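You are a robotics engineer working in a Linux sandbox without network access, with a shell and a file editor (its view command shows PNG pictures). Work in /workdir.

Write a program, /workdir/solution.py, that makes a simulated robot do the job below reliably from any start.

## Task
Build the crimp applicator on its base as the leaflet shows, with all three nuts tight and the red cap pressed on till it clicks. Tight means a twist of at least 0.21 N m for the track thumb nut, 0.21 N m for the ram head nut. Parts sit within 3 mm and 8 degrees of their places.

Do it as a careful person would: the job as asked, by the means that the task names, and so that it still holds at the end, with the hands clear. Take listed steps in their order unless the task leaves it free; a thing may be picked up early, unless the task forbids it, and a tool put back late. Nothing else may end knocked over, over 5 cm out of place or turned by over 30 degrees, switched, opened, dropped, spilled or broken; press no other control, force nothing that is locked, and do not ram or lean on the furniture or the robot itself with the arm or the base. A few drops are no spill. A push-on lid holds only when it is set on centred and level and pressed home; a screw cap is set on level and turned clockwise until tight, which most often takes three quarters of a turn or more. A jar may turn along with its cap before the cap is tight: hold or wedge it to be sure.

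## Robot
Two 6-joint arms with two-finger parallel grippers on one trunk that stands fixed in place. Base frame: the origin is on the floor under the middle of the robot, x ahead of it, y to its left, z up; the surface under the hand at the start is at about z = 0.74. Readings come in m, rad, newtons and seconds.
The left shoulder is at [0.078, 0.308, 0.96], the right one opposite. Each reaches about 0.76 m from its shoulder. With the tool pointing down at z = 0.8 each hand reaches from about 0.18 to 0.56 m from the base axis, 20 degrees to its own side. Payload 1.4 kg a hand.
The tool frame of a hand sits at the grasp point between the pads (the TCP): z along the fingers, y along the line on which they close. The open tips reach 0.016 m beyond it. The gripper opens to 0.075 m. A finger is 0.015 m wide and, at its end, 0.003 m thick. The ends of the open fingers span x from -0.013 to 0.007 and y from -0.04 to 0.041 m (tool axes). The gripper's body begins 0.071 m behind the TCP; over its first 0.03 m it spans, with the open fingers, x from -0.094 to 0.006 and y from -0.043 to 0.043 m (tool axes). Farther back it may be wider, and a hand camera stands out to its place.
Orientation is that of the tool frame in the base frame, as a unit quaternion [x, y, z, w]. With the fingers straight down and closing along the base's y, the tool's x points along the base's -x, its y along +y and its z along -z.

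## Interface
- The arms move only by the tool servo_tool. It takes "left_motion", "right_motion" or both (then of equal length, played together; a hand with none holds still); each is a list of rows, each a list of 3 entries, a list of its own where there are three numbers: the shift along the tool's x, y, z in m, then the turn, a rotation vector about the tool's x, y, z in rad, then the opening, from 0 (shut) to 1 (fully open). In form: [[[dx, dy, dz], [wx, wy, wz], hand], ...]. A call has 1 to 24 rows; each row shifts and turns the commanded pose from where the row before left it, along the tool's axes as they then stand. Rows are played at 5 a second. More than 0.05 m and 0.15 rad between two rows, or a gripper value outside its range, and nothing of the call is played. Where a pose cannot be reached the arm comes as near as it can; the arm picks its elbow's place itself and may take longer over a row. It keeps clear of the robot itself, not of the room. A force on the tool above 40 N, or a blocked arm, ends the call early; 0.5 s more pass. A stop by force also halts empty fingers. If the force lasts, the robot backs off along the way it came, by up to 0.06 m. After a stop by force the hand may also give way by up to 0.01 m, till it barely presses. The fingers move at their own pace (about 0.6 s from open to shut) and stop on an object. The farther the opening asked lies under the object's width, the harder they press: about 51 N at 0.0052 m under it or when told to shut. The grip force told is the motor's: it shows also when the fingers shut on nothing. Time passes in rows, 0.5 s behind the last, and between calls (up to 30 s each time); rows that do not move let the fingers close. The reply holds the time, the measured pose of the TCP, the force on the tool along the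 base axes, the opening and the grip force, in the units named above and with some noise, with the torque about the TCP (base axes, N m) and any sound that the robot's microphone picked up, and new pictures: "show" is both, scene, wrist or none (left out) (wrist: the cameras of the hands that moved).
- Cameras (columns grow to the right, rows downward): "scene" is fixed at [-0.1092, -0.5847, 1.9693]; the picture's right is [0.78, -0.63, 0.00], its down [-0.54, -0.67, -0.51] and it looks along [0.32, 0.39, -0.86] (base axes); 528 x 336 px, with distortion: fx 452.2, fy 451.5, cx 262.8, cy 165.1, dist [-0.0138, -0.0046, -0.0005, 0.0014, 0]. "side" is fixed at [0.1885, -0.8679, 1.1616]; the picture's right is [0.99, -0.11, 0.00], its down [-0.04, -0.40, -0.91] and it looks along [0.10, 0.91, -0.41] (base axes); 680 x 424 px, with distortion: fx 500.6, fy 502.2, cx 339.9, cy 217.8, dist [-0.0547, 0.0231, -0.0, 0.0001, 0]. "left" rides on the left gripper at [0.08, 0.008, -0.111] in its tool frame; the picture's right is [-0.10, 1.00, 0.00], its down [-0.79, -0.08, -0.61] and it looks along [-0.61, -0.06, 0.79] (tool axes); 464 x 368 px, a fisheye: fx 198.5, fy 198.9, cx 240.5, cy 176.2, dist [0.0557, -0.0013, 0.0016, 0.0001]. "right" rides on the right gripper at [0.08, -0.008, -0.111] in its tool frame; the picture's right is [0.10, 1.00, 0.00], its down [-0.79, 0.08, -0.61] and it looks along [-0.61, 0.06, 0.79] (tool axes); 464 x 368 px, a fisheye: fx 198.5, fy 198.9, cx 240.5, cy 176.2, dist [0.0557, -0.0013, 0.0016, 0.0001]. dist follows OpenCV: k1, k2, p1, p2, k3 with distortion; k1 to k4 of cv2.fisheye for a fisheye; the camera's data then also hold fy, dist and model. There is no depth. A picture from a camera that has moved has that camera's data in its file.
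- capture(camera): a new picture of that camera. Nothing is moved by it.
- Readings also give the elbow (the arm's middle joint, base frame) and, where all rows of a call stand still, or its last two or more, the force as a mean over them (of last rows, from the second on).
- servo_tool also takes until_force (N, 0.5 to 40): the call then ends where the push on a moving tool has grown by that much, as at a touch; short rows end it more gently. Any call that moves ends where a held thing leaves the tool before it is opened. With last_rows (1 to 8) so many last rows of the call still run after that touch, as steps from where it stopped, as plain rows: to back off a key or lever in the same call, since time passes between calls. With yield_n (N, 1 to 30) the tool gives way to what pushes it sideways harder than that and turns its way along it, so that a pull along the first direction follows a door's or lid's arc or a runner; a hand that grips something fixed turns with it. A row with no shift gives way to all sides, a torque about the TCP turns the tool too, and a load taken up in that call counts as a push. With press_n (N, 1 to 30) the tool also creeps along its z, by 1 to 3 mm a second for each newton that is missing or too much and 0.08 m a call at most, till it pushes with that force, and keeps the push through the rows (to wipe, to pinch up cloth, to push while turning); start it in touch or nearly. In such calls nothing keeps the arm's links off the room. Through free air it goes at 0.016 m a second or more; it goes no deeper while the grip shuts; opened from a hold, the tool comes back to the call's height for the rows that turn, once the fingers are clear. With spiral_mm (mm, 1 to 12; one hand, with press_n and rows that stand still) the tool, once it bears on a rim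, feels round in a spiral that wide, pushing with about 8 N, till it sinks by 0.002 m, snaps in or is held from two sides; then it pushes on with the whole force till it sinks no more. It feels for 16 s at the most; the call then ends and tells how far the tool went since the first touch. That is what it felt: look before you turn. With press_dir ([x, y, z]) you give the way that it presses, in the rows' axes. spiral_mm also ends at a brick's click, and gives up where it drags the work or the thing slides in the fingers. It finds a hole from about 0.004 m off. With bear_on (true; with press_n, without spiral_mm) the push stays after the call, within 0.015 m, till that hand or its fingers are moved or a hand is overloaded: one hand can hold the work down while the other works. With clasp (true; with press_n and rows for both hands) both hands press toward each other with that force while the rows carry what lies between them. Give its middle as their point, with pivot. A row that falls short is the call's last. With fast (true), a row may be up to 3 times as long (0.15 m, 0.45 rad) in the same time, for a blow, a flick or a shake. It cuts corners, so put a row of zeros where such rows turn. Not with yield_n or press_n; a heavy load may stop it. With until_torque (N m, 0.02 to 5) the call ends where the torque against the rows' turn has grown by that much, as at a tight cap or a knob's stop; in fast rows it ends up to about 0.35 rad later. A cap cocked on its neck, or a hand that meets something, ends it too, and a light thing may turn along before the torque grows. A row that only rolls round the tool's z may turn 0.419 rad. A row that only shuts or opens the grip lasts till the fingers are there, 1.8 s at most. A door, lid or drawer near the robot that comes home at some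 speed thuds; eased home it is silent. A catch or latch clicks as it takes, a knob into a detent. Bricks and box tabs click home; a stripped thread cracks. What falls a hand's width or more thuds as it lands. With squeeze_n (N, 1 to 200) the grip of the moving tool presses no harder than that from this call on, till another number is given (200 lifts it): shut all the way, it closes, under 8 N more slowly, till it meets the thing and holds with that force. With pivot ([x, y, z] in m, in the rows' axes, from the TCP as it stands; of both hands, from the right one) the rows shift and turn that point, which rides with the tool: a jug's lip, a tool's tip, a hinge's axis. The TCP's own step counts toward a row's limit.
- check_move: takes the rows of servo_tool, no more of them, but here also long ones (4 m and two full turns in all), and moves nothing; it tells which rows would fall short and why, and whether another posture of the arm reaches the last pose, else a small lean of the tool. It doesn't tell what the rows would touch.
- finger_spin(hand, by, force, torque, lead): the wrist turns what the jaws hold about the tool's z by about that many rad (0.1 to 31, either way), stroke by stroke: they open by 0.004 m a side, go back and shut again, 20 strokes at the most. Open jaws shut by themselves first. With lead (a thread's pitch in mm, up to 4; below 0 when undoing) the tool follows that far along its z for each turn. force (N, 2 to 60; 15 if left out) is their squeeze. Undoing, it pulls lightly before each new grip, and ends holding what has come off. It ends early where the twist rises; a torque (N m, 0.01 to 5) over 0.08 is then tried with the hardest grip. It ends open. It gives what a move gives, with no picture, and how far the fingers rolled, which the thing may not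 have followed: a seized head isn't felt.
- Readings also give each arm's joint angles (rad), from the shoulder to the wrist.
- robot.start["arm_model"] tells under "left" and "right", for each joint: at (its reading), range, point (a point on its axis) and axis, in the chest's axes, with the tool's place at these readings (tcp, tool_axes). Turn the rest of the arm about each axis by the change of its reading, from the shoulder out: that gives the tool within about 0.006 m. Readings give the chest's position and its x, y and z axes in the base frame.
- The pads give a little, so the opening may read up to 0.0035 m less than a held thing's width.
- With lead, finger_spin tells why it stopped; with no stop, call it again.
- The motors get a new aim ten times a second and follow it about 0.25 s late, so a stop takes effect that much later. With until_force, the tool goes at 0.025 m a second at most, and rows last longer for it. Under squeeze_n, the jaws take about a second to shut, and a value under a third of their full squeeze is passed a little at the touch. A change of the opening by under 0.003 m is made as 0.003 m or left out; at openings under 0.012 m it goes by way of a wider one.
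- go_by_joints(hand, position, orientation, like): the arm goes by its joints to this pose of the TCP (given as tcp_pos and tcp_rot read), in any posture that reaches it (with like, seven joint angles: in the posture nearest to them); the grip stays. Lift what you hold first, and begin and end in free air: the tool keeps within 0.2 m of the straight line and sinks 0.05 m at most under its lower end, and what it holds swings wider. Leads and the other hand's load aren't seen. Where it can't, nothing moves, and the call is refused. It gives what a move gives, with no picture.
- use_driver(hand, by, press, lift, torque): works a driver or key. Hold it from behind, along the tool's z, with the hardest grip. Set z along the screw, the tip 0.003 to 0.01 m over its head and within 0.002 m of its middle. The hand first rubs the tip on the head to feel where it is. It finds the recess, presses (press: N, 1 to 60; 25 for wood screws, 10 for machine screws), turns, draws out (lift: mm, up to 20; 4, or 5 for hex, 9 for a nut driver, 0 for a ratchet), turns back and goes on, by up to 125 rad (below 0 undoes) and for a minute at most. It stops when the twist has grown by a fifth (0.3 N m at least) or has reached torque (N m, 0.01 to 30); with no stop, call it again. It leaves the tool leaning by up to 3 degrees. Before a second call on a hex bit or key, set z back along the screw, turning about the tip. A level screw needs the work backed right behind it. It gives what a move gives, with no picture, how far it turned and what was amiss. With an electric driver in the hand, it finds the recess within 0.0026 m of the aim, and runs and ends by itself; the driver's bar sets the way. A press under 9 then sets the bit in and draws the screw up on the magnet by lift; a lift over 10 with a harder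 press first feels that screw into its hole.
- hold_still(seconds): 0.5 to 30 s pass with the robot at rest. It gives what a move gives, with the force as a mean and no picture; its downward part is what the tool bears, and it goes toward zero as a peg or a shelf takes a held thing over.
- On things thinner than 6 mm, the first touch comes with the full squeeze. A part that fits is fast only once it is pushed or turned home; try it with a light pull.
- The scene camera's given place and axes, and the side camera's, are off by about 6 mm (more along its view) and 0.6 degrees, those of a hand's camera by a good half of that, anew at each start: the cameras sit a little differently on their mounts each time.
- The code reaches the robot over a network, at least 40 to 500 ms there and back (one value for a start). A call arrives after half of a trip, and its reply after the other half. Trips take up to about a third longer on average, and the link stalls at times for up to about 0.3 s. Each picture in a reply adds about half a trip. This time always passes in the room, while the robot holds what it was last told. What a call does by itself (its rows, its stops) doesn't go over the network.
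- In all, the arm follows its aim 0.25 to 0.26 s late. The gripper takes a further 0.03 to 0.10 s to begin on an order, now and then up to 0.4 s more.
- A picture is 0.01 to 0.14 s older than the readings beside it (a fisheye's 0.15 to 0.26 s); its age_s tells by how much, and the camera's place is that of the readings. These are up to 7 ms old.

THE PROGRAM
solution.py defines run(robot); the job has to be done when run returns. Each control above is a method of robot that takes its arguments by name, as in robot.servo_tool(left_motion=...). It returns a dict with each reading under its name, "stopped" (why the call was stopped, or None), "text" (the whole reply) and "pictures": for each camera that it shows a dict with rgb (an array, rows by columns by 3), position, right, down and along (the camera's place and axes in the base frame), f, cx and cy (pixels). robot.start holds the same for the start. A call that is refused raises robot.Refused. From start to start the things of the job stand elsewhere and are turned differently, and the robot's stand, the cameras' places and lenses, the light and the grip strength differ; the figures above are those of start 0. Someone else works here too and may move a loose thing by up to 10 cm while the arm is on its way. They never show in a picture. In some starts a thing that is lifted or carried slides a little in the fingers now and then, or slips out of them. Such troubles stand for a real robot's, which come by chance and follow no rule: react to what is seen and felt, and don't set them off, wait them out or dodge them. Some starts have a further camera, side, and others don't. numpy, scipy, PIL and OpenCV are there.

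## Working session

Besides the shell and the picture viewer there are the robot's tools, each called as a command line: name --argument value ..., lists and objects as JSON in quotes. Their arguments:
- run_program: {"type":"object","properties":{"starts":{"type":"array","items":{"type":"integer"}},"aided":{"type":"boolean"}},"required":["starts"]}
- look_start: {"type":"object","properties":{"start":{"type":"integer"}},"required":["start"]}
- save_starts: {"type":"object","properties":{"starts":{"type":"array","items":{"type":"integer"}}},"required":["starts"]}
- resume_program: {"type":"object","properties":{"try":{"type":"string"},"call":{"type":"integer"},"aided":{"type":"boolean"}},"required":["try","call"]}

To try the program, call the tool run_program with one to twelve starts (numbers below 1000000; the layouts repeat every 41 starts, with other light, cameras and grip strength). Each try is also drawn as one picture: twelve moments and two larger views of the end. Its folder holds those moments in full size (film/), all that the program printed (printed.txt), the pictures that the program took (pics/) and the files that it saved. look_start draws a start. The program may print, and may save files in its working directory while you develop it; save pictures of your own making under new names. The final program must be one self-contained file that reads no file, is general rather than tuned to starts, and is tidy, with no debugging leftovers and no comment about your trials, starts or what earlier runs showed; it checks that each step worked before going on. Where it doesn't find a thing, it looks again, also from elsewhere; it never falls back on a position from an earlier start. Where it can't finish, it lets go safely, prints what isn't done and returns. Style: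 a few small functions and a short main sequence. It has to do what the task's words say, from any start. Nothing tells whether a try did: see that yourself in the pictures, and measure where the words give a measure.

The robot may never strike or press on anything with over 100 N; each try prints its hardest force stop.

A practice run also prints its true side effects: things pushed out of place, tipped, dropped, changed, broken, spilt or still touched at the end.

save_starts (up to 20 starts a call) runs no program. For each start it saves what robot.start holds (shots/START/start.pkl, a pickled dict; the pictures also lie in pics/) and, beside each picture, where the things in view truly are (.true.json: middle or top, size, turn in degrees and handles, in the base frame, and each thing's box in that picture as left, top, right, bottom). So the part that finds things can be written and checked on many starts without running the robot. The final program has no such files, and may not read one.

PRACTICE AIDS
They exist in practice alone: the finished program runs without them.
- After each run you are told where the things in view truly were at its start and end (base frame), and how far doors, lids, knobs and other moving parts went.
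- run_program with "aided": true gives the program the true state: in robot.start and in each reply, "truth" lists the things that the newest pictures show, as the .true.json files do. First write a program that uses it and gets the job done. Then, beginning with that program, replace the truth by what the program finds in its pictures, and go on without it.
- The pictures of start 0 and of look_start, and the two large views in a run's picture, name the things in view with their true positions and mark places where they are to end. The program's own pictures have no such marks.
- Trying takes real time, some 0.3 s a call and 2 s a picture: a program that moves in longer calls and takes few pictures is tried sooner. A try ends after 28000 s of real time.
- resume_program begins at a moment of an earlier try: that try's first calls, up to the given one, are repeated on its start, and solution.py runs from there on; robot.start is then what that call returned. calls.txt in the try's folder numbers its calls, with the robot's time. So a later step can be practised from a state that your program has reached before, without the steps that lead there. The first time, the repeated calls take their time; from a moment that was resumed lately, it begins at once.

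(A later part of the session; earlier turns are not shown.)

```bash
cd /workdir; cat src/j_looking.py src/n_screwing.py
```

```text
# ---------------------------------------------------------------- taking a closer look

WELL_SEEN = 110  # so many edge points two close views show of the smallest part


@lru_cache(None)
def lookouts(sign):
    """Many poses of the hand over the table, from which to choose where to look from."""
    low, high = (0.2, -0.62, 0.79, -2.6, -1.4, -0.4), (0.64, 0.62, 1.0, 2.6, 0.4, 0.4)
    x, y, z, yaw, pitch, roll = np.random.default_rng(0).uniform(low, high, (200000, 6)).T
    hands = shift(x, y, z) @ turn("z", yaw) @ turn("y", pitch) @ turn("x", roll) @ FINGERS_DOWN
    hands = hands[joint_room(backward(sign, hands)) > 0.1]
    rooms = [clearance(hand_with_camera(75), batch, [(TABLE, shift(z=TABLE_Z)), (TRUNK, np.eye(4))], 0.03)
             for batch in np.array_split(hands, 40)]
    return hands[np.concatenate(rooms) >= 0.03]


def vantage(arm, bench, target, eyes=(), without=None, size=15 * MM):
    """A posture from which the camera sees the target from near by, and from another side than the given eyes."""
    hands, other = lookouts(arm.sign), bench.other(arm)
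    wrists, other_wrist = (poses[..., 1, :] @ inverse(WRIST_TO_TCP)[:, 3] for poses in (hands, other.hand))
    rays = target - hands[:, :3] @ arm.mount[:, 3]
    ahead = np.sum(unit(rays) * (hands[:, :3, :3] @ arm.mount[:3, 2]), 1)
    costs = norm(rays) / 0.03 + 3 * (1 - ahead) + 3 * norm(hands[:, :3, 3] - arm.hand[:3, 3])
    costs += 0.3 * (3 - np.sum(hands[:, :3, :3] * arm.hand[:3, :3], (1, 2))) + 8 * np.maximum(unit(rays)[:, 2] + 0.5, 0)
    for eye in eyes:
        costs += 6 * np.cos(angle_between(rays, target - eye)) ** 2
    order = np.flatnonzero((ahead > 0.6) & (arm.sign * (other_wrist - wrists) > 0.12))
    order = order[np.argsort(costs[order])]
    compass = np.array([(0, 0, 0), (1, 0, 0), (-1, 0, 0), (0, 1, 0), (0, -1, 0)])
    points, frame = target + size * (0.8 * compass + 0.5 * norm(compass)[:, None] * UP), target + (size + 10 * MM) * compass
    obstacles, screens = bench.obstacles(arm), placed_planes(bench.things(without) + other.body()[:1])
    found = []
    for batch in np.split(order[:6000], range(150, min(len(order), 6000), 150)):
        batch = batch[arm.would_see(hands[batch], frame).all(1)]
        for things in (obstacles[-3:], obstacles[:-3]):
            batch = batch[clearance(hand_with_camera(75), hands[batch], things, 0.028) >= 0.028]
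        found += [(costs[i] + 10 * hidden(target - rays[i], points, screens).mean(), i) for i in batch]
        if len(found) > 60 or (found and len(batch) and min(found)[0] <= costs[batch[-1]]):
            break
    for _, i in sorted(found):
        if joint_room(arm.joints_for(hands[i])) > 0.02:
            return arm.joints_for(hands[i])
    raise Trouble(f"the {arm.side} camera can't get a view")


def look_at(arm, bench, target, eyes=(), without=None, size=15 * MM):
    arm.travel(vantage(arm, bench, target, eyes, without, size), bench.obstacles(arm), OPENING)
    return arm.look()


def survey_postures(arm, bench, count, views):
    """Postures high over this arm's half of the table, from which the camera best sees what the views have not."""
    xs, ys = np.meshgrid(np.arange(-0.24, 0.16, 0.022), np.arange(-0.03, 0.5 if views else 0.46, 0.022))
    points = carry(bench.first_base, np.c_[xs.ravel(), -arm.sign * ys.ravel(), np.full(xs.size, 0.012)])
    screens = placed_planes([thing for thing in bench.things()[3:] if np.ptp(thing[0].bounds, axis=0)[2] > 0.03])
    hands = lookouts(arm.sign)
    cameras = hands @ arm.mount
    keep = (cameras[:, 2, 2] < -0.7) & (cameras[:, 2, 3] < TABLE_Z + 0.27) & (arm.sign * hands[:, 1, 3] < 0.03)
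    keep[keep] = carry(hands[keep], hand_with_camera(75).vertices)[..., 2].min(1) > TABLE_Z + 0.135
    hands = bench.dice.permutation(hands[keep])[:400]
    hands = hands[clearance(hand_with_camera(75), hands, bench.obstacles(arm), 0.02) >= 0.02]
    hands = hands[joint_room(arm.joints_for(hands)) > 0.03]
    hands = np.concatenate([[view.at @ inverse(arm.mount) for view in views], hands]) if views else hands
    eyes = (hands @ arm.mount)[:, :3, 3]
    shown = np.array([arm.would_see(hand[None], points)[0] & ~hidden(eye, points, screens, -4 * MM) for hand, eye in zip(hands, eyes)])
    worth = shown * np.minimum((0.2 / norm(points - eyes[:, None])) ** 3, 0.5)
    unseen, chosen = np.ones(len(points)), []
    for number in range(len(views) + count):
        chosen.append(number if number < len(views) else (worth @ unseen ** 2).argmax())
        unseen *= 1 - worth[chosen[-1]]
        worth = worth * np.minimum(norm(eyes - eyes[chosen[-1]]) / 0.1, 1)[:, None] if number >= len(views) else worth
    return shortest_tour(arm.joints, list(arm.joints_for(hands[chosen[len(views):]])))


def look_round(bench, arm, count, views):
    """Adds pictures of this arm's half of the table to the views."""
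    bench.call_on(arm)
    for number, joints in enumerate(survey_postures(arm, bench, count, views)):
        arm.travel(joints, bench.obstacles(arm) + [(CLUTTER, bench.first_base)] * (number > 0), OPENING)
        views.append(arm.look())


def survey(bench):
    """Finds the boards and all loose parts afresh, and looks again for those that are not clearly seen."""
    sides = [], []
    for side, board in enumerate((LEFT_BOARD, RACK)):
        look_round(bench, bench.arms[side], 7, sides[side])
        found = find_board(sides[side], board, bench.boards[side], bench.applicator())
        note("board", found.support, mmdeg(gap(found.at, bench.boards[side])))
        bench.boards[side] = found.at if found.support > 0.15 else bench.boards[side]
    tall = [part for part in bench.loose if part.kind in (GUARD, WIRE_CRIMPER, INSULATION_CRIMPER)]
    for part in bench.loose:
        part.at, part.merit = bench.boards[1] @ HOMES[part.kind] if part in tall else part.at, 0
    locate(bench, sum(sides, []), tall, 0.02)
    locate(bench, sum(sides, []), [part for part in bench.loose if part.merit < 0.4], 0.34)
    note_parts(bench)
    doubtful = [part for part in bench.loose if part.merit < 0.45 or bench.times_missed(part.kind, part.at)]
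    if doubtful:
        for side in (1, 0):
            look_round(bench, bench.arms[side], 4, sides[side])
        locate(bench, sum(sides, []), doubtful, 0.6)
        note_parts(bench, doubtful)
    bench.stale = False


def levelled(bench, kind, at):
    """The nearest pose in which the part lies in one of its ways on the table, a board or the base's plate."""
    ups = products(kind.ways, kind.alike)[:, 2, :3] @ at[:3, :3].T
    up, middle = ups[ups[:, 2].argmax()], pose(kind.centre(at))
    flat = nudged(middle, np.r_[0, 0, 0, unit(np.cross(up, UP)) * angle_between(up, UP)]) @ inverse(middle) @ at
    return raised(flat, TABLE_Z + floor_heights(bench, kind.centre(flat)[None])[0] - kind.lowest(flat))


def readings(bench, part, views, guess, merit):
    """Fits of the part that start from the guess, level and leaning: their worth, merit, fit and whether it is level."""
    kind, flat = part.kind, levelled(bench, part.kind, guess)
    over = (kind.centre(guess) - kind.centre(flat))[2] * (norm(gap(flat, guess)[3:]) < 8 * DEG)
    if bench.at_home(kind, guess):
        starts = [(guess, guess, spread((2, 2, 0.5), 1.5), True)]
    else:
        starts = [(flat, raised(flat, np.clip(over, -3 * MM, 3 * MM)), spread((3, 3, 0.5), (0.4, 0.4, 8)), True),
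                  (guess, guess, spread(3, 8), False)]
    for at, start, doubt, level in starts:
        found = fit(kind.shape, at, views, doubt, bench.things(part), WIDE, start, SURVEY_ERROR)
        points = carry(found.at, kind.shape.filling)
        sunk = np.mean(points[:, 2] < TABLE_Z + floor_heights(bench, points) - 2.5 * MM) > 0.06
        things = [] if bench.at_home(kind, found.at) else bench.things(part)[3:4] + bench.applicator()
        sunk = sunk or clearance(kind.shape, found.at[None], things)[0] < -3.5 * MM
        likelihood = 0.6 if sunk else 1 if level else 0.87
        yield likelihood * found.merit * min(found.count / WELL_SEEN, 1) + 0.4 * merit, merit, found, level


def scanned(bench, part, views, centre):
    """The level poses round the centre, in any of the part's ways, whose edges lie best on those of the views."""
    kind, choices, shifts = part.kind, [], np.moveaxis(np.mgrid[-9:10, -9:10, -2.8:2.9:1.4], 0, -1) * MM
    spot = np.r_[centre[:2], TABLE_Z + floor_heights(bench, centre[None])[0]]
    for way in kind.ways:
        for at in kind.resting(spot, ROUND[:1 if kind.is_round and abs(way[2, 2]) > 0.9 else None] @ way):
            scores = np.zeros(shifts.shape[:3])
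            for view in views:
                points, tangents = (each[::1 + len(each) // 70] for each in view.visible(kind.shape, at, bench.things(part)))
                if len(points) > 10:
                    steps = view.project(centre + shifts.reshape(-1, 3)) - view.project(centre)
                    scores += view.alignment(carry(at, points), tangents @ at[:3, :3].T, steps).reshape(scores.shape)
            choices.append((scores.max(), pose(shifts.reshape(-1, 3)[scores.argmax()]) @ at))
    return [at for _, at in sorted(choices, key=lambda choice: -choice[0])[:5]]


def recognise(bench, part, views):
    """The fit that the close views bear out best among the part's ways to lie, and whether it is level in that one."""
    kind, rng, choices = part.kind, np.random.default_rng(0), []
    for merit, _, guess in hypotheses(bench, views, [part], max(20 * MM, kind.size / 3), 2)[:5]:
        choices += readings(bench, part, views, guess, merit)
    for merit, guess in [(part.merit, part.at), *part.rivals]:
        choices += readings(bench, part, views, guess, 0.8 * merit)
    for number in range(11):
        _, merit, found, level = max(choices, key=lambda choice: choice[0])
        if found.likeness < 0.7 and not bench.at_home(kind, found.at):
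            middle, step = pose(kind.centre(found.at)), rng.normal(size=6) * spread(2, min(12, 0.8 / kind.size))
            for guess in [nudged(middle, step) @ inverse(middle) @ found.at] if number else scanned(bench, part, views, middle[:3, 3]):
                choices += readings(bench, part, views, guess, merit)
    note("  choices", len(choices), [(round(float(c[0]), 2), round(float(c[2].support), 2), round(float(c[2].likeness), 2), "L" if c[3] else "f", int(np.arccos(np.clip(c[2].at[2, 2], -1, 1)) / DEG)) for c in sorted(choices, key=lambda c: -c[0])[:4]])
    return max(choices, key=lambda choice: choice[0])[2:]


def close_error(kind, across):
    """How far off a close view may be; the smaller the part, the less its size tells of its distance."""
    return spread((across, across, 0.07 / kind.size), across / 3)


def seen_again(bench, part, view):
    """The fit of an examined part in the view of the hand that is about to touch it."""
    doubt = spread((2, 2, 1), (0.3, 0.3, 2)) if part.level else spread((2, 2, 1.2), 2.5)
    steps = swayed(part.at, pose(part.centre), doubt)
    found = best_fit(part.shape, part.at, [view], steps, bench.things(part), 6, close_error(part.kind, 0.3))
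    if found.likeness < 0.5:
        wider = best_fit(part.shape, part.at, [view], 1.6 * steps, bench.things(part), 20, close_error(part.kind, 0.3))
        found = wider if wider.merit > 1.15 * found.merit else found
    note("  hover", round(found.support, 2), "like %.2f" % found.likeness, found.count, mmdeg(gap(found.at, part.at)))
    show(view, part.shape, found.at)
    return found


def examine(bench, part, attempt):
    """Looks at the part from near by and from two sides, to learn just how it lies."""
    arm, views = bench.arms[int(part.centre[1] < bench.base[1, 3])], []
    bench.call_on(arm)
    for _ in range(2):
        views.append(look_at(arm, bench, part.centre, [view.eye for view in views], part, min(part.kind.size / 2, 0.045)))
    found, level = recognise(bench, part, views)
    moved = min(norm(part.kind.centre(found.at) - part.kind.centre(at)) for _, at in [(0, part.at), *part.rivals])
    note("  examined", part.kind.name, "%.2f" % found.support, "like %.2f" % found.likeness, found.count, "moved %.1f" % (moved / MM), level, truth_note(bench, arm, part.kind, found.at))
    for view in views:
        show(view, part.shape, found.at)
    if found.likeness * min(found.count / WELL_SEEN, 1) < max(0.5 - 0.02 * attempt, 0.4):
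        bench.misses.append((part.kind, part.centre))
        raise Surprise(f"the {part.kind.name} is not where it was")
    part.at = raised(found.at, max(TABLE_Z - part.kind.lowest(found.at), 0))
    part.level, part.sure, part.rivals = level, found.likeness > 0.58, ()
    if moved > 12 * MM and not attempt:
        raise Surprise(f"the {part.kind.name} has moved")


# ---------------------------------------------------------------- screwing a nut down

SNUG, TIGHT = 0.18, 0.36
THREAD_TURNS, PITCH = 6.2, 1 * MM
STROKE_SLACK = 11 * MM
STROKE_PACE = np.array([0.05, 0.08, 0.12, 0.15, 0.15, 0.4])


def stroke_rows(joints):
    """How many rows it takes from each posture to the next, for the hand to stay on its arc."""
    return np.abs(np.diff(joints, axis=0) / STROKE_PACE).max(1)


def best_stroke(bench, step, whim):
    """The arm, the hold and the two ends of the stroke that turns the seated nut fastest, well within reach."""
    seat = bench.base @ step.seat
    station = Station(bench, step.kind, seat, bench.things(step), STROKE_SLACK, 10 * MM)
    holds, _, own = grasps(step.kind)
    choices, best = np.flatnonzero(np.arange(len(own)) // len(TILTS) == 1), (np.inf,)
    for side, grasp in itertools.product((0, 1), choices):
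        station.check(grasp)
        fancy = whim * bench.dice.uniform()
        joints = np.tile(bench.arms[side].joints_for(raised(seat, 3 * MM) @ ROUND @ holds[grasp]), (2, 1))
        costs, rows = np.tile(station.costs[side, grasp], 2), stroke_rows(joints)
        costs[~((joints[:, 2] > 0.7) & (np.abs(joints[:, 3:5]).max(1) < 1.38))] = np.inf
        for first, count in itertools.product(np.flatnonzero(np.isfinite(costs[:len(ROUND)])), range(1, 14)):
            cost = 3 * (12 + 2 * rows[first:first + count].sum()) / count + costs[first:first + count + 1].max() / 2 + fancy
            if cost < best[0]:
                best = cost, bench.arms[side], holds[grasp], first * 15 * DEG, (first + count) * 15 * DEG
    if len(best) == 1:
        raise Trouble(f"no hand can turn the {step.kind.name}")
    return best[1:]


class Screwing:
    """A hand at a nut that sits on its thread. Angles are those of the hand about the thread."""

    def __init__(self, bench, step, attempt):
        self.bench, self.step, self.width = bench, step, grasps(step.kind)[1][0]
        self.arm, self.hold, self.low, self.high = best_stroke(bench, step, min(attempt, 5))
        note("screw", self.arm.side, self.low / DEG, self.high / DEG, "tilt", np.arccos(-self.hold[2, 2]) / DEG)
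        self.seat, self.stops = bench.base @ step.seat, 0

    @property
    def angle(self):
        middle = (self.low + self.high) / 2
        return middle + heading(inverse(self.seat @ turn("z", middle)) @ self.arm.hand @ inverse(self.hold))

    def hands(self, angles):
        return raised(self.seat, 0.6 * PITCH * max(THREAD_TURNS - 1 - self.bench.turns, 0)) @ turn("z", angles) @ self.hold

    def arc(self, start, end, pace, force=0.0):
        """The motor aims that take the hand from one angle to the other while it bears down with the force."""
        arm, angles = self.arm, np.linspace(start, end, 30)
        rows = np.r_[0, np.cumsum(np.maximum(stroke_rows(arm.joints_for(self.hands(angles))), abs(end - start) / 29 / pace))]
        path = arm.joints_for(self.hands(np.interp(np.linspace(0, rows[-1], int(rows[-1]) + 2), rows, angles)))
        return path[1:] + arm.droop + FRICTION * np.sign(np.diff(path, axis=0)) + [arm.strain(each, -force * UP) for each in path[1:]]

    def regrip(self):
        """Opens the fingers, goes back to the stroke's beginning and shuts them."""
        arm, back, wide = self.arm, self.arc(self.angle, self.high, 0.4), (self.width + STROKE_SLACK) / OPENING
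        played = arm.send([backward(arm.sign, arm.aim), *back, back[-1], back[-1]], [wide] * (len(back) + 2) + [0], 0, fast=True)
        arm.read(arm.reply)
        if not played or abs(arm.width - self.width) > 4 * MM:
            raise Trouble(f"the {self.step.kind.name} is not between the fingers")

    def stroke(self):
        """Turns the nut: fast till it is snug, then slowly. Counts how often in a row the twist has stopped the hand."""
        arm = self.arm
        if self.stops:
            played = arm.send(self.arc(self.high, max(self.low, self.high - 1.2), 0.06, 2), rest=0, until_torque=TIGHT)
        else:
            played = arm.send(self.arc(self.high, self.low, 0.4, 2), rest=0, fast=True, until_torque=SNUG)
        arm.read(arm.reply)
        self.bench.turns += (self.high - self.angle) / (2 * np.pi)
        self.stops = 0 if played else self.stops + 1
        note("   stroke %.0f total %.2f" % ((self.high - self.angle) / DEG, self.bench.turns), self.stops, (inverse(self.hands(0) @ inverse(self.hold)) @ arm.hand @ inverse(self.hold))[:3, 3] / MM, "w %.1f" % (arm.width / MM), arm.force, arm.reply[arm.side + "_ft_torque"])
        if not played and "torque" not in arm.stop:
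            raise Trouble(f"the hand is stopped in turning the {self.step.kind.name}")

    def run(self):
        """Screws the nut down till it withstands the twist for tight again and again. Returns the arm that did it."""
        arm, bench, wide = self.arm, self.bench, self.width + STROKE_SLACK
        view = stand_off(bench, arm, self.hands(self.high), wide)
        self.seat = stud_base(bench, self.step, view) @ self.step.seat
        show(view, self.step.kind.shape, self.seat)
        try:
            arm.glide(self.hands(self.high), pace=6 * MM, grip=wide / OPENING)
            for _ in range(int((THREAD_TURNS + 2) * 2 * np.pi / (self.high - self.low)) + 8):
                self.regrip()
                self.stroke()
                if self.stops >= (3 if bench.turns > THREAD_TURNS - 1.5 else 7):
                    return arm
        finally:
            withdraw(arm, wide)
        raise Trouble(f"the {self.step.kind.name} does not come tight")
```

```bash
cd /workdir; cat src/l_handling.py src/k_dragging.py; grep -n "TRUNK\|class Trouble\|class Surprise" -A3 src/b_models.py src/a_geometry.py src/c_hand.py; cat dev/t58.py; cat dev/t37.py
```

```text
# ---------------------------------------------------------------- taking parts and setting them down

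STAND_OFF = 32 * MM
TOUCH = 9.0


def fit_held(arm, view, others, swing=1.0):
    """Measures where the held part is in the hand; it may have slid or swung between the pads."""
    part, pads, error = arm.load, arm.hand @ shift(z=FINGER_TIP - 4 * MM), close_error(arm.load.kind, 0.15)
    swing = max(swing, 1 if part.kind.size < 0.065 else 3)

    def fit_near(in_hand, millimetres, degrees, tries):
        at = arm.hand @ in_hand
        return best_fit(part.shape, at, [view], swayed(at, pads, spread(millimetres, degrees)), others, tries, error)

    found = fit_near(part.as_taken, (1.5, 0.4, 0.7), (0.7, swing, 0.7), 3)
    if np.abs(gap(part.in_hand, part.as_taken) / spread(1, 2)).max() > 1:
        last = fit_near(part.in_hand, (1.5, 0.4, 0.7), (0.7, swing, 0.7), 3)
        found = last if last.merit > 1.05 * found.merit else found
    if found.support < 0.42:
        slid = fit_near(part.in_hand, (4, 0.5, 3), (1, 7, 1.5), 16)
        note("  slid?", "%.2f/%.2f %.2f/%.2f" % (found.support, found.likeness, slid.support, slid.likeness), mmdeg(gap(inverse(arm.hand) @ slid.at, part.in_hand)))
        found = slid if slid.merit > max(1.2 * found.merit + 0.05, 0.9) else found
    note("  held", round(found.support, 2), "like %.2f" % found.likeness, found.count, mmdeg(gap(inverse(arm.hand) @ found.at, part.in_hand)))
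    if found.merit > 0.65 and found.count > 15:
        part.in_hand = inverse(arm.hand) @ found.at


def stand_off(bench, arm, hand, width):
    """Brings the hand to where it can go straight on to the pose, and returns the camera's view from there."""
    bench.call_on(arm)
    joints = arm.joints_for(hand @ shift(z=-STAND_OFF))
    joints = joints if joint_room(joints) > 0 else arm.exits(arm.reach(hand))[0]
    roomy = (wide for wide in (0.045, 0.032) if wide > width and arm.bulk(joints[None], bench.things(), wide)[0] > 7 * MM)
    arm.travel(joints, bench.obstacles(arm), next(roomy, width))
    return arm.look()


def pinch(arm, goal, width):
    """From the stand-off: goes to the pose and shuts the fingers on something of that width."""
    try:
        arm.glide(goal @ shift(z=-0.022), grip=(width + TAKING_SLACK) / OPENING, rest=1)
        for number in range(3):
            droop = arm.droop
            arm.glide(goal, pace=5 * MM, rest=1 + (number == 0))
            miss = gap(inverse(goal) @ arm.hand, np.eye(4))
            note("   reach", mmdeg(miss), arm.force)
            if arm.force[2] > TOUCH and arm.hand[2, 3] > goal[2, 3] + MM:
                arm.droop = droop
                arm.glide(raised(goal, arm.hand[2, 3] - goal[2, 3] + 1.5 * MM), free=False, rest=1)
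                note("   touched", mmdeg(gap(inverse(goal) @ arm.hand, np.eye(4))), arm.force)
                break
            if norm(miss[:3] * [1, 0.6, 1]) < 1.7 * MM:
                break
        arm.open_to(0, rest=1)
        note("  shut", mmdeg(gap(inverse(goal) @ arm.hand, np.eye(4))), "width %.1f of %.1f" % (arm.width / MM, width / MM))
        if not -3.5 * MM < arm.width - width < 2 * MM:
            raise Trouble("the fingers missed their hold")
    except Trouble:
        withdraw(arm, max(width + TAKING_SLACK, arm.width + 4 * MM))
        raise


def take(bench, part, move, attempt):
    arm, lift = move.arm, bench.lift(part)
    view = stand_off(bench, arm, part.at @ move.hold, move.width + TAKING_SLACK)
    if len(view.visible(part.shape, part.at, bench.things(part))[0]) > WELL_SEEN / 4:
        found = seen_again(bench, part, view)
        if found.merit < max(0.65 - 0.04 * attempt, 0.4):
            bench.misses += [] if part.sure else [(part.kind, part.centre)]
            raise Trouble(f"the {part.kind.name} is not under the hand")
        part.at = found.at
    goal = part.at @ move.hold
    pinch(arm, goal, move.width)
    slip = gap(inverse(arm.hand) @ goal, np.eye(4)) * [1, 0, 1, 0, 1, 0]
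    part.in_hand = part.as_taken = nudged(np.eye(4), slip) @ inverse(move.hold)
    bench.loose.remove(part)
    arm.load = part
    view = arm.look()
    fit_held(arm, view, bench.things(), 1 if part.level else 4)
    show(view, part.shape, arm.hand @ part.in_hand)
    start = arm.hand
    arm.glide(raised(start, lift + 6 * MM), pace=8 * MM, free=False, rest=1)
    note("  lifted", mmdeg(gap(arm.hand, start)), arm.force, "w %.1f" % (arm.width / MM))


def withdraw(arm, width):
    """Opens the fingers to the width and draws them back."""
    for _ in range(3):
        if arm.width < min(width, OPENING) - 2.5 * MM:
            arm.open_to(width, rest=1)
    arm.load = None
    try:
        path = arm.straight(arm.hand, arm.hand @ shift(z=-STAND_OFF), 8 * MM)
    except Trouble:
        path = arm.between(arm.joints, arm.exits(arm.joints)[0], 8 * MM)
    arm.follow(path, width / OPENING, free=False, rest=0)


def let_go(arm, slack):
    """Eases off, opens the fingers by the slack and draws them back."""
    width = arm.width + 1 * MM + slack
    arm.send([arm.joints + arm.droop] * 2, [arm.grip, width / OPENING], rest=0)
    arm.read(arm.reply)
    withdraw(arm, width)


def set_down(bench, arm, at):
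    part = arm.load
    part.at = at
    arm.travel(arm.joints_for(raised(at, bench.lift(part)) @ inverse(part.in_hand)), bench.obstacles(arm))
    view = arm.look()
    fit_held(arm, view, [])
    show(view, part.shape, arm.hand @ part.in_hand)
    goal = at @ inverse(part.in_hand)
    arm.glide(goal, pace=4 * MM, free=False, rest=0)
    arm.bear(arm.reach(goal), -2.0 * UP)
    note("  set down", mmdeg(gap(arm.hand, goal)), arm.force)
    part.at = pose(gap(arm.hand, goal)[:3] * [1, 1, 0]) @ at
    bench.loose.append(part)
    let_go(arm, TAKING_SLACK)


def set_aside(bench, arm):
    """Puts the held part on a free spot, or else back where it was."""
    part = arm.load
    poses = products(pose(free_spots(bench, part)), ROUND, part.kind.resting(np.zeros(3), np.array(part.kind.rests)), part.kind.alike[::2])
    best = handiest(bench, arm, poses, TAKING_SLACK, 30 * MM) if len(poses) else None
    set_down(bench, arm, part.at if best is None else poses[best])


# ---------------------------------------------------------------- dragging a part to where a hand can take it

AWKWARD, DRAG_LIFT, DRAG_WIDTH, DRAG_FORCE = 10.0, 20 * MM, 3 * MM, 3.0


def better_places(bench, part):
    """The level shifts of the part that leave it where it is easy enough to take, the best first."""
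    kind, things, found = part.kind, bench.things(part), []
    for way in np.vstack([length * ROUND[::2, :3, 0] for length in (0.03, 0.055)]):
        at, passed = levelled(bench, kind, pose(way) @ part.at), pose(np.linspace(0.3, 1, 4)[:, None] * way) @ part.at
        even = np.ptp(floor_heights(bench, carry(at, kind.shape.vertices))) == 0 and kind.centre(at)[2] < part.centre[2] + 2 * MM
        if even and kind.centre(at)[0] > bench.first_base[0, 3] - 0.2 and clearance(kind.shape, passed, things).min() > 2 * MM:
            found.append((Station(bench, kind, at, things, TAKING_SLACK, 30 * MM).best()[0], way))
    return [way for cost, way in sorted(found, key=lambda each: each[0]) if cost < 0.7 * AWKWARD]


def dragging_stroke(bench, part, way):
    """The arm and the two ends of the best stroke that shifts the part by the way with the fingertips on it, or None."""
    below = part.centre - 5 * MM * unit(way)
    share = ray_entries(below + 0.1 * UP, below[None] - 0.1 * UP, placed_planes([(part.shape, part.at)])).min()
    top = below + (0.1 - 0.2 * min(share, 0.5) + 1.5 * MM) * UP
    yaw, tilt, easing, roll = DEG * np.array(list(itertools.product(range(0, 360, 15), range(0, 57, 4), (0, 14), (-90, 0, 90)))).T
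    path = np.array([pose(top + share * way) @ turn("z", yaw) @ turn("y", tilt - share * easing) @ FINGERS_DOWN
                     @ turn("z", roll) @ shift(-1.3 * MM, 0, -FINGER_TIP) for share in np.linspace(0, 1, 4)])
    costs = np.array([posture_costs(arm, path[0], DRAG_LIFT) + posture_costs(arm, path[-1], DRAG_LIFT) for arm in bench.arms])
    some, things = np.flatnonzero(np.isfinite(costs).any(0)), bench.floor() + bench.things(part)
    for hands in path:
        some = some[clearance(hand_with_camera(round(DRAG_WIDTH / MM)), hands[some], things, 5 * MM) >= 5 * MM]
    if not len(some):
        return None
    side, best = divmod(costs[:, some].argmin(), len(some))
    return bench.arms[side], path[0, some[best]], path[-1, some[best]]


def drag(bench, part, arm, first, last):
    bench.call_on(arm)
    arm.travel(arm.joints_for(raised(first, DRAG_LIFT)), bench.obstacles(arm), DRAG_WIDTH)
    off = pose(part.kind.centre(seen_again(bench, part, arm.look()).at) - part.centre)
    for _ in range(2):
        arm.glide(raised(off @ first, 3 * MM), pace=5 * MM)
    path = arm.straight(off @ first, off @ last, 3 * MM)
    arm.bear(path[0], -DRAG_FORCE * UP)
    arm.follow(path, free=False, push=np.array([arm.strain(joints, -DRAG_FORCE * UP) for joints in path]))
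    arm.glide(raised(arm.hand, DRAG_LIFT), free=False)


def make_way(bench, part):
    """Drags a part that lies out of reach or hemmed in to a better place. Tells whether it did."""
    if bench.at_home(part.kind, part.at) or first_station(bench, part, bench.things(part))[1].best()[0] < AWKWARD:
        return False
    for way in better_places(bench, part):
        if stroke := dragging_stroke(bench, part, way):
            note("rake", stroke[0].side, way / MM, "tilt", np.arccos([-stroke[1][2, 2], -stroke[2][2, 2]]) / DEG)
            drag(bench, part, *stroke)
            part.at = levelled(bench, part.kind, pose(way) @ part.at)
            return True
    return False
src/b_models.py:36:TRUNK = Shape().box((-80, 172), (-440, 440), (820, 870)).rod(60, 300, 62, (870, 1020)).rod(60, -300, 62, (870, 1020))
src/b_models.py-37-# The room that loose parts may take up, and the room of what stands beside the work.
src/b_models.py-38-CLUTTER = Shape().box((-300, 170), (-520, 520), (0, 112), edges=False)
src/b_models.py-39-NEIGHBOURS = Shape().box((-300, 400), (-900, -520), (0, 70), edges=False)
--
src/a_geometry.py:22:class Trouble(Exception):
src/a_geometry.py-23-    """A step did not work out; it may be tried again."""
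src/a_geometry.py-24-
src/a_geometry.py-25-
src/a_geometry.py:26:class Surprise(Trouble):
src/a_geometry.py-27-    """Things are not where they were seen last."""
src/a_geometry.py-28-
src/a_geometry.py-29-
from t37 import *
run='048_start7'; bench=restore(Rb,f'/workdir/runs/{run}/cp_0.pkl'); step=STEPS[1]; part=[p for p in bench.loose if p.kind is step.kind][0]
views=[as_view(d) for d in after(run,0,2)]
f,level=recognise(bench,part,views); part.at,part.level=f.at,level
m=plan(bench,part,step); arm=m.arm; h=part.at@m.hold
for back in (0,0.018,0.032):
    hh=h@shift(z=-back); print(back,hh[:3,3],hh[:3,2],hh[:3,0],arm.joints_for(hh),clearance(hand_with_camera(28),hh[None],[(TRUNK,np.eye(4))],0.05),carry(hh,CAMERA))
from PIL import Image
im=np.array(Image.open(f'/workdir/runs/{run}/film.png').convert('RGB')); save('/workdir/v/a.png',im[-430:])
import sys; sys.path.insert(0,'/workdir/dev')
import core
from core import *
class Rb: start=pickle.load(open('/workdir/shots/37/start.pkl','rb')); Refused=Exception
def cps(run): return {l.split()[2]:int(l.split()[3]) for l in open(f'/workdir/runs/{run}/log.txt') if 'CHECKPOINT' in l}
def after(run,k,n):
    c=cps(run)[str(k)]; return [d for d in recorded(run) if d['call']>c][:n]
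if __name__=='__main__':
    run='045_start26'; bench=restore(Rb,f'runs/{run}/cp_18.pkl'); part=bench.loose[0]
    R=after(run,18,17); views=[as_view(d) for d in R[:2]]
    t=time.time(); f,level=recognise(bench,part,views); print(time.time()-t,f.support,f.likeness,level,carry(inverse(bench.base),part.kind.centre(f.at)))
    ims=[closeup(v,part.kind.centre(f.at),0.03,[(part.shape,f.at)],300) for v in views]
    locate(bench,[as_view(d) for d in R[3:]],[part],0.34); note_parts(bench)
    part.at,part.level=f.at,level
    try: plan(bench,part,STEPS[19])
    except Trouble as e: print(e)
    save('v/a.png',np.hstack(ims))
    for run,k in (('045_start30',2),('045_start33',1)):
        bench=restore(Rb,f'runs/{run}/cp_{k}.pkl'); step=STEPS[k+1]; part=[p for p in bench.loose if p.kind is step.kind][0]
        views=[as_view(d) for d in after(run,k,2)]
        f,level=recognise(bench,part,views); part.at,part.level=f.at,level
        t=time.time(); plan(bench,part,step); print(time.time()-t)
```

```bash
cd /workdir; head -60 runs/048_start7/log.txt | cut -c1-260 | tail -38; cat src/c_hand.py; sed -n 1,45p src/b_models.py
```

```text
 201    reach [ 0.44 -1.41 -0.38 -0.   -0.12  0.13] [ 2.8 -1.3 -1.1]
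 201   shut [ 0.72 -0.19 -0.83 -0.05  0.14  0.09] width 23.7 of 24.6
 202   held 0.7 like 0.87 46 [-2.5   0.   -0.52  0.01  0.67 -0.01]
 203   lifted [-4.71  2.21 29.58  0.55  0.89  0.14] [-0.2  0.9 -0.9] w 23.7
 206   base 0.47 779 [-0.3  -1.7   0.71 -0.05 -0.09 -0.2 ]
 206   held 0.5 like 0.78 58 [ 0.13  0.04 -0.2  -0.12 -0.01  0.09]
 206   TRUE error [0.89 0.25 0.72]
 208   base 0.44 771 [-0.29 -1.13 -0.77 -0.29 -0.07 -0.19]
 208   held 0.59 like 0.83 59 [ 0.05 -0.03 -0.01 -0.06 -0.25  0.04]
 208   TRUE error [0.03 0.51 0.48]
 209   peck aim [-0.03 -0.05  0.  ] got [-0.72  0.64  0.28] h -13.9 F [ 1.7 -0.5  0.2]
 211   lower [-0.68  0.36  0.34] h -0.9 F [-1.1  0.6  5.8]
 213   base 0.4 719 [-0.04 -0.98  0.08 -0.27 -0.13 -0.1 ]
 213   seat 79 [ 0.04  0.    0.24 -1.13 -0.47 -0.  ] like 0.72 [0.64 0.23 0.16 0.27 0.26 0.1  0.11 0.16 0.11 0.13 0.17 0.19 0.14 0.11]
 213 CHECKPOINT 0 109
 213 STEP 1 wire anvil attempt 0
 222   choices 22 [(1.46, 0.44, 0.72, 'L', 90), (1.43, 0.42, 0.73, 'L', 89), (1.3, 0.43, 0.71, 'f', 90), (1.28, 0.42, 0.73, 'f', 89)]
 222   examined wire anvil 0.44 like 0.72 151 moved 2.1 True TRUTH d [-2.2  1.2  0.1] tilt 90/90
 223 plan wire anvil share 0.0 lean 0 14.4 [('right', 0, 2, 37.5, 0, [0.38, 0.0, 0.74], [0.0, 0.0, 1.0]), ('right', 1, 0, -37.5, 0, [0.53, -0.08, 0.76], [0.0, 0.0, 1.0])]
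 225 TROUBLE the right arm finds no clear way 
 225 STEP 1 wire anvil attempt 1
 230   choices 12 [(1.48, 0.45, 0.71, 'L', 90), (1.44, 0.44, 0.71, 'L', 90), (1.33, 0.45, 0.71, 'f', 90), (1.29, 0.45, 0.71, 'f', 90)]
 230   examined wire anvil 0.45 like 0.71 151 moved 0.2 True TRUTH d [-2.   1.3  0.2] tilt 90/90
 232 plan wire anvil share 0.0 lean 0 14.4 [('right', 0, 2, 37.5, 0, [0.38, 0.0, 0.74], [0.0, 0.0, 1.0]), ('right', 1, 0, -37.5, 0, [0.53, -0.08, 0.76], [0.0, 0.0, 1.0])]
 234 stopped: None ["right hand out of reach, approached as far as the arm can: row 13 (row 13: the arm would meet the robot's body; short by 0.003 m and 0.035 rad)"]
 234 TROUBLE the right arm was stopped 
 234 STEP 1 wire anvil attempt 2
 234 TROUBLE the right arm finds no clear way 
 234 STEP 1 wire anvil attempt 3
 234 TROUBLE the right arm finds no clear way 
 234 STEP 1 wire anvil attempt 4
 234 TROUBLE the right arm finds no clear way 
 234 STEP 1 wire anvil attempt 5
 234 TROUBLE the right arm finds no clear way 
 234 STEP 1 wire anvil attempt 6
 235 TROUBLE the right arm finds no clear way 
 235 STEP 1 wire anvil attempt 7
 235 TROUBLE the right arm finds no clear way 


# ---------------------------------------------------------------- the robot's build

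OPENING = 0.075
FINGER_TIP = 15.5 * MM
# Cross sections of a finger: z, x of its far and near edge, y of its inner and outer face.
FINGER = np.array([(15.5, -3.0, 5.7, -0.6, 3.05), (-12, -28.8, 6.2, 0.9, 7.6),
                   (-38, -55, 6.7, 2.3, 17.9), (-52.7, -95, 6.9, 3.1, 23.7), (-63.4, -95, 7.1, 3.7, 24.2)])
UPPER_ARM, FOREARM, WRIST, ELBOW_BEND, SHOULDER_OFFSET = 0.264, 0.2522, 0.074, 0.2402, 0.02
WRIST_TO_TCP = shift(0.044, 0, 0.1663)
JOINT_LOW = np.array([-1.6, -1.0, 0.42, -1.48, -1.48, -2.0])
JOINT_HIGH = np.array([1.6, 1.9, 2.9, 1.48, 1.48, 2.0])
FINGERS_DOWN = turn("y", np.pi)
CAMERA = np.array([80, 0, -111]) * MM


@lru_cache(None)
def hand_shape(millimetres_open):
    hand = Shape()
    for side in (1, -1):
        sections = [[(x, side * (millimetres_open / 2 + y), z) for x in (far, near) for y in (inner, outer)]
                    for z, far, near, inner, outer in FINGER]
        for lower, upper in zip(sections, sections[1:]):
            hand.solid(lower + upper, edges=False)
            hand.line(lower[3], upper[3])
        hand.line(sections[0][2], sections[3][2]).line(sections[0][0], sections[1][0], sections[2][0])
    half = max(46, millimetres_open / 2 + 24)
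    hand.box((-97, 9), (-half, half), (-73, -60), edges=False).box((-100, 8), (-46, 46), (-92, -73), edges=False)
    hand.box((-106, -10), (-38, 38), (-215, -92), edges=False)
    return hand


@lru_cache(None)
def hand_with_camera(millimetres_open):
    hand = Shape()
    for corners in hand_shape(millimetres_open).corners:
        hand.solid(corners / MM, edges=False)
    camera = [(x, y, z) for x, z in ((68, -110), (80, -101), (91, -101), (102, -118), (102, -136), (68, -136)) for y in (-22, 22)]
    return hand.box((-10, 75), (-14, 14), (-126, -110), edges=False).solid(camera, edges=False)


# The room round a hand that the other arm keeps out of.
HAND_ZONE = (Shape().box((-156, 58), (-96, 96), (-300, -20), edges=False).box((58, 140), (-60, 60), (-175, -65), edges=False)
             .box((-65, 35), (-65, 65), (-20, 45), edges=False))
LINK_ZONE = Shape().box((-90, 90), (-85, 85), (-60, 320), edges=False)


def shoulder(sign):
    return np.array([0.06, -0.3 * sign, 0.96])


def forward(sign, joints):
    """The hand's pose for the joint angles: swing, shoulder, elbow, wrist pitch, wrist yaw, roll."""
    swing, lift, elbow, pitch, yaw, roll = np.moveaxis(joints, -1, 0)
    slopes = np.stack([lift, lift + elbow - ELBOW_BEND, lift + elbow + pitch], -1)
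    lengths = (UPPER_ARM, FOREARM, WRIST)
    wrist = shift(SHOULDER_OFFSET + np.sin(slopes) @ lengths, 0, np.cos(slopes) @ lengths)
    return (pose(shoulder(sign)) @ turn("z", swing) @ wrist @ turn("y", slopes[..., 2])
            @ turn("x", yaw) @ turn("z", roll) @ WRIST_TO_TCP)


def links(sign, joints):
    """The poses of the upper arm and the forearm, with z along them."""
    upper = pose(shoulder(sign)) @ turn("z", joints[0]) @ shift(SHOULDER_OFFSET) @ turn("y", joints[1])
    return upper, upper @ shift(z=UPPER_ARM) @ turn("y", joints[2] - ELBOW_BEND)


def backward(sign, hands):
    """The joint angles for the hand's pose; NaN where it is out of reach."""
    wrist = hands @ inverse(WRIST_TO_TCP)
    x, y, z = np.moveaxis(wrist[..., :3, 3] - shoulder(sign), -1, 0)
    swing = np.arctan2(y, x)
    axes = turn("z", -swing) @ wrist
    slope = np.arctan2(axes[..., 0, 2], axes[..., 2, 2]) % (2 * np.pi)
    out, up = np.hypot(x, y) - SHOULDER_OFFSET - WRIST * np.sin(slope), z - WRIST * np.cos(slope)
    with np.errstate(invalid="ignore"):
        bend = np.arccos((out ** 2 + up ** 2 - UPPER_ARM ** 2 - FOREARM ** 2) / (2 * UPPER_ARM * FOREARM))
    lift = np.arctan2(out, up) - np.arctan2(FOREARM * np.sin(bend), UPPER_ARM + FOREARM * np.cos(bend))
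    return np.stack([swing, lift, bend + ELBOW_BEND, slope - lift - bend - ELBOW_BEND,
                     np.arcsin(np.clip(-axes[..., 1, 2], -1, 1)), np.arctan2(axes[..., 1, 0], axes[..., 1, 1])], -1)


def joint_room(joints):
    """How far the joints are from their ends, in rad; negative where the posture can't be had."""
    return np.nan_to_num(np.minimum(joints - JOINT_LOW, JOINT_HIGH - joints).min(-1), nan=-1)


def jacobian(sign, joints):
    return gap(forward(sign, joints + 1e-6 * np.eye(6)), forward(sign, joints)).T / 1e-6


def weight_levers(sign, joints):
    """Roughly the torques that the arm's own weight puts on its joints, in N m."""
    _, lift, elbow, pitch, yaw, _ = np.moveaxis(joints, -1, 0)
    slope = lift + elbow + pitch
    on_wrist = (0.65 + 0.6 * np.cos(yaw)) * np.sin(slope)
    on_elbow = on_wrist + 5.0 * np.sin(lift + elbow - ELBOW_BEND)
    on_yaw = 0.6 * np.sin(yaw) * np.cos(slope)
    return np.stack([0 * lift, on_elbow + 8.2 * np.sin(lift), on_elbow, on_wrist, on_yaw, 0 * lift], -1)


# ---------------------------------------------------------------- the things of the job (mm)

STUDS = ((-15, 80), (-15, 20))
PIVOT, STOP_PIN, TOWER = (36, 70), (36, 14), (32, -50)
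PLATE_TOP, STUD_TOP, PIVOT_TOP, TOWER_TOP, BLOCK_TOP, CHANNEL_TOP = 17.8, 70, 50, 76, 30, 44
RAM_TOP, RAM_STUD_TOP = 102, 134


def base_shape():
    base = Shape().box((-60, 60), (-105, 105), (0, PLATE_TOP))
    base.box((10, 56), (-76, -24), (PLATE_TOP, TOWER_TOP)).slot(*TOWER, 20.8, 20.8, TOWER_TOP)
    base.box((-37, 10), (-68, -32), (PLATE_TOP, BLOCK_TOP))
    for x in (-3, -25):
        base.slot(x, -50, 9.1, 19, BLOCK_TOP)
    for side in (-1, 1):
        outer, inner, floor = (-50 + side * y for y in (42, 30.2, 36.6))
        for xs, ys in (((-54.85, -41.15), (outer, floor)), ((-54.85, -50.6), (inner, floor)), ((-45.4, -41.15), (inner, floor))):
            base.box(xs, ys, (PLATE_TOP, CHANNEL_TOP), edges=False)
        rim = [(-54.85, outer), (-54.85, inner), (-50.6, inner), (-50.6, floor),
               (-45.4, floor), (-45.4, inner), (-41.15, inner), (-41.15, outer)]
        for z in (PLATE_TOP, CHANNEL_TOP):
            base.line(*[(x, y, z) for x, y in rim + rim[:1]])
        for x, y in rim[:2] + rim[6:]:
            base.line((x, y, PLATE_TOP), (x, y, CHANNEL_TOP))
    for stud in STUDS:
        base.rod(*stud, 3.9, (PLATE_TOP, STUD_TOP - 0.8))
    base.rod(*PIVOT, 2.8, (PLATE_TOP, PIVOT_TOP))
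    return base.rod(*STOP_PIN, 7, (PLATE_TOP, 30)).rod(*STOP_PIN, 2.4, (30, 44))


BASE = base_shape()
TABLE = Shape().box((-2000, 2000), (-2000, 2000), (-50, 0), edges=False)
LEAFLET = Shape().solid([(x, y, z) for y in (-250, 270) for x, z in ((170, 0), (350, 270), (350, 0))], edges=False)
TRUNK = Shape().box((-80, 172), (-440, 440), (820, 870)).rod(60, 300, 62, (870, 1020)).rod(60, -300, 62, (870, 1020))
# The room that loose parts may take up, and the room of what stands beside the work.
CLUTTER = Shape().box((-300, 170), (-520, 520), (0, 112), edges=False)
NEIGHBOURS = Shape().box((-300, 400), (-900, -520), (0, 70), edges=False)
BOARD_TOP = 8
# The boards have their origins in their middles; these are their usual places beside the base.
LEFT_BOARD, LEFT_PLACE = Shape().box((-135, 135), (-130, 130), (0, BOARD_TOP)), shift(-0.05, 0.28)
RIGHT_BOARD, RIGHT_PLACE = Shape().box((-135, 135), (-132.5, 132.5), (0, BOARD_TOP)), shift(-0.05, -0.2825)
```

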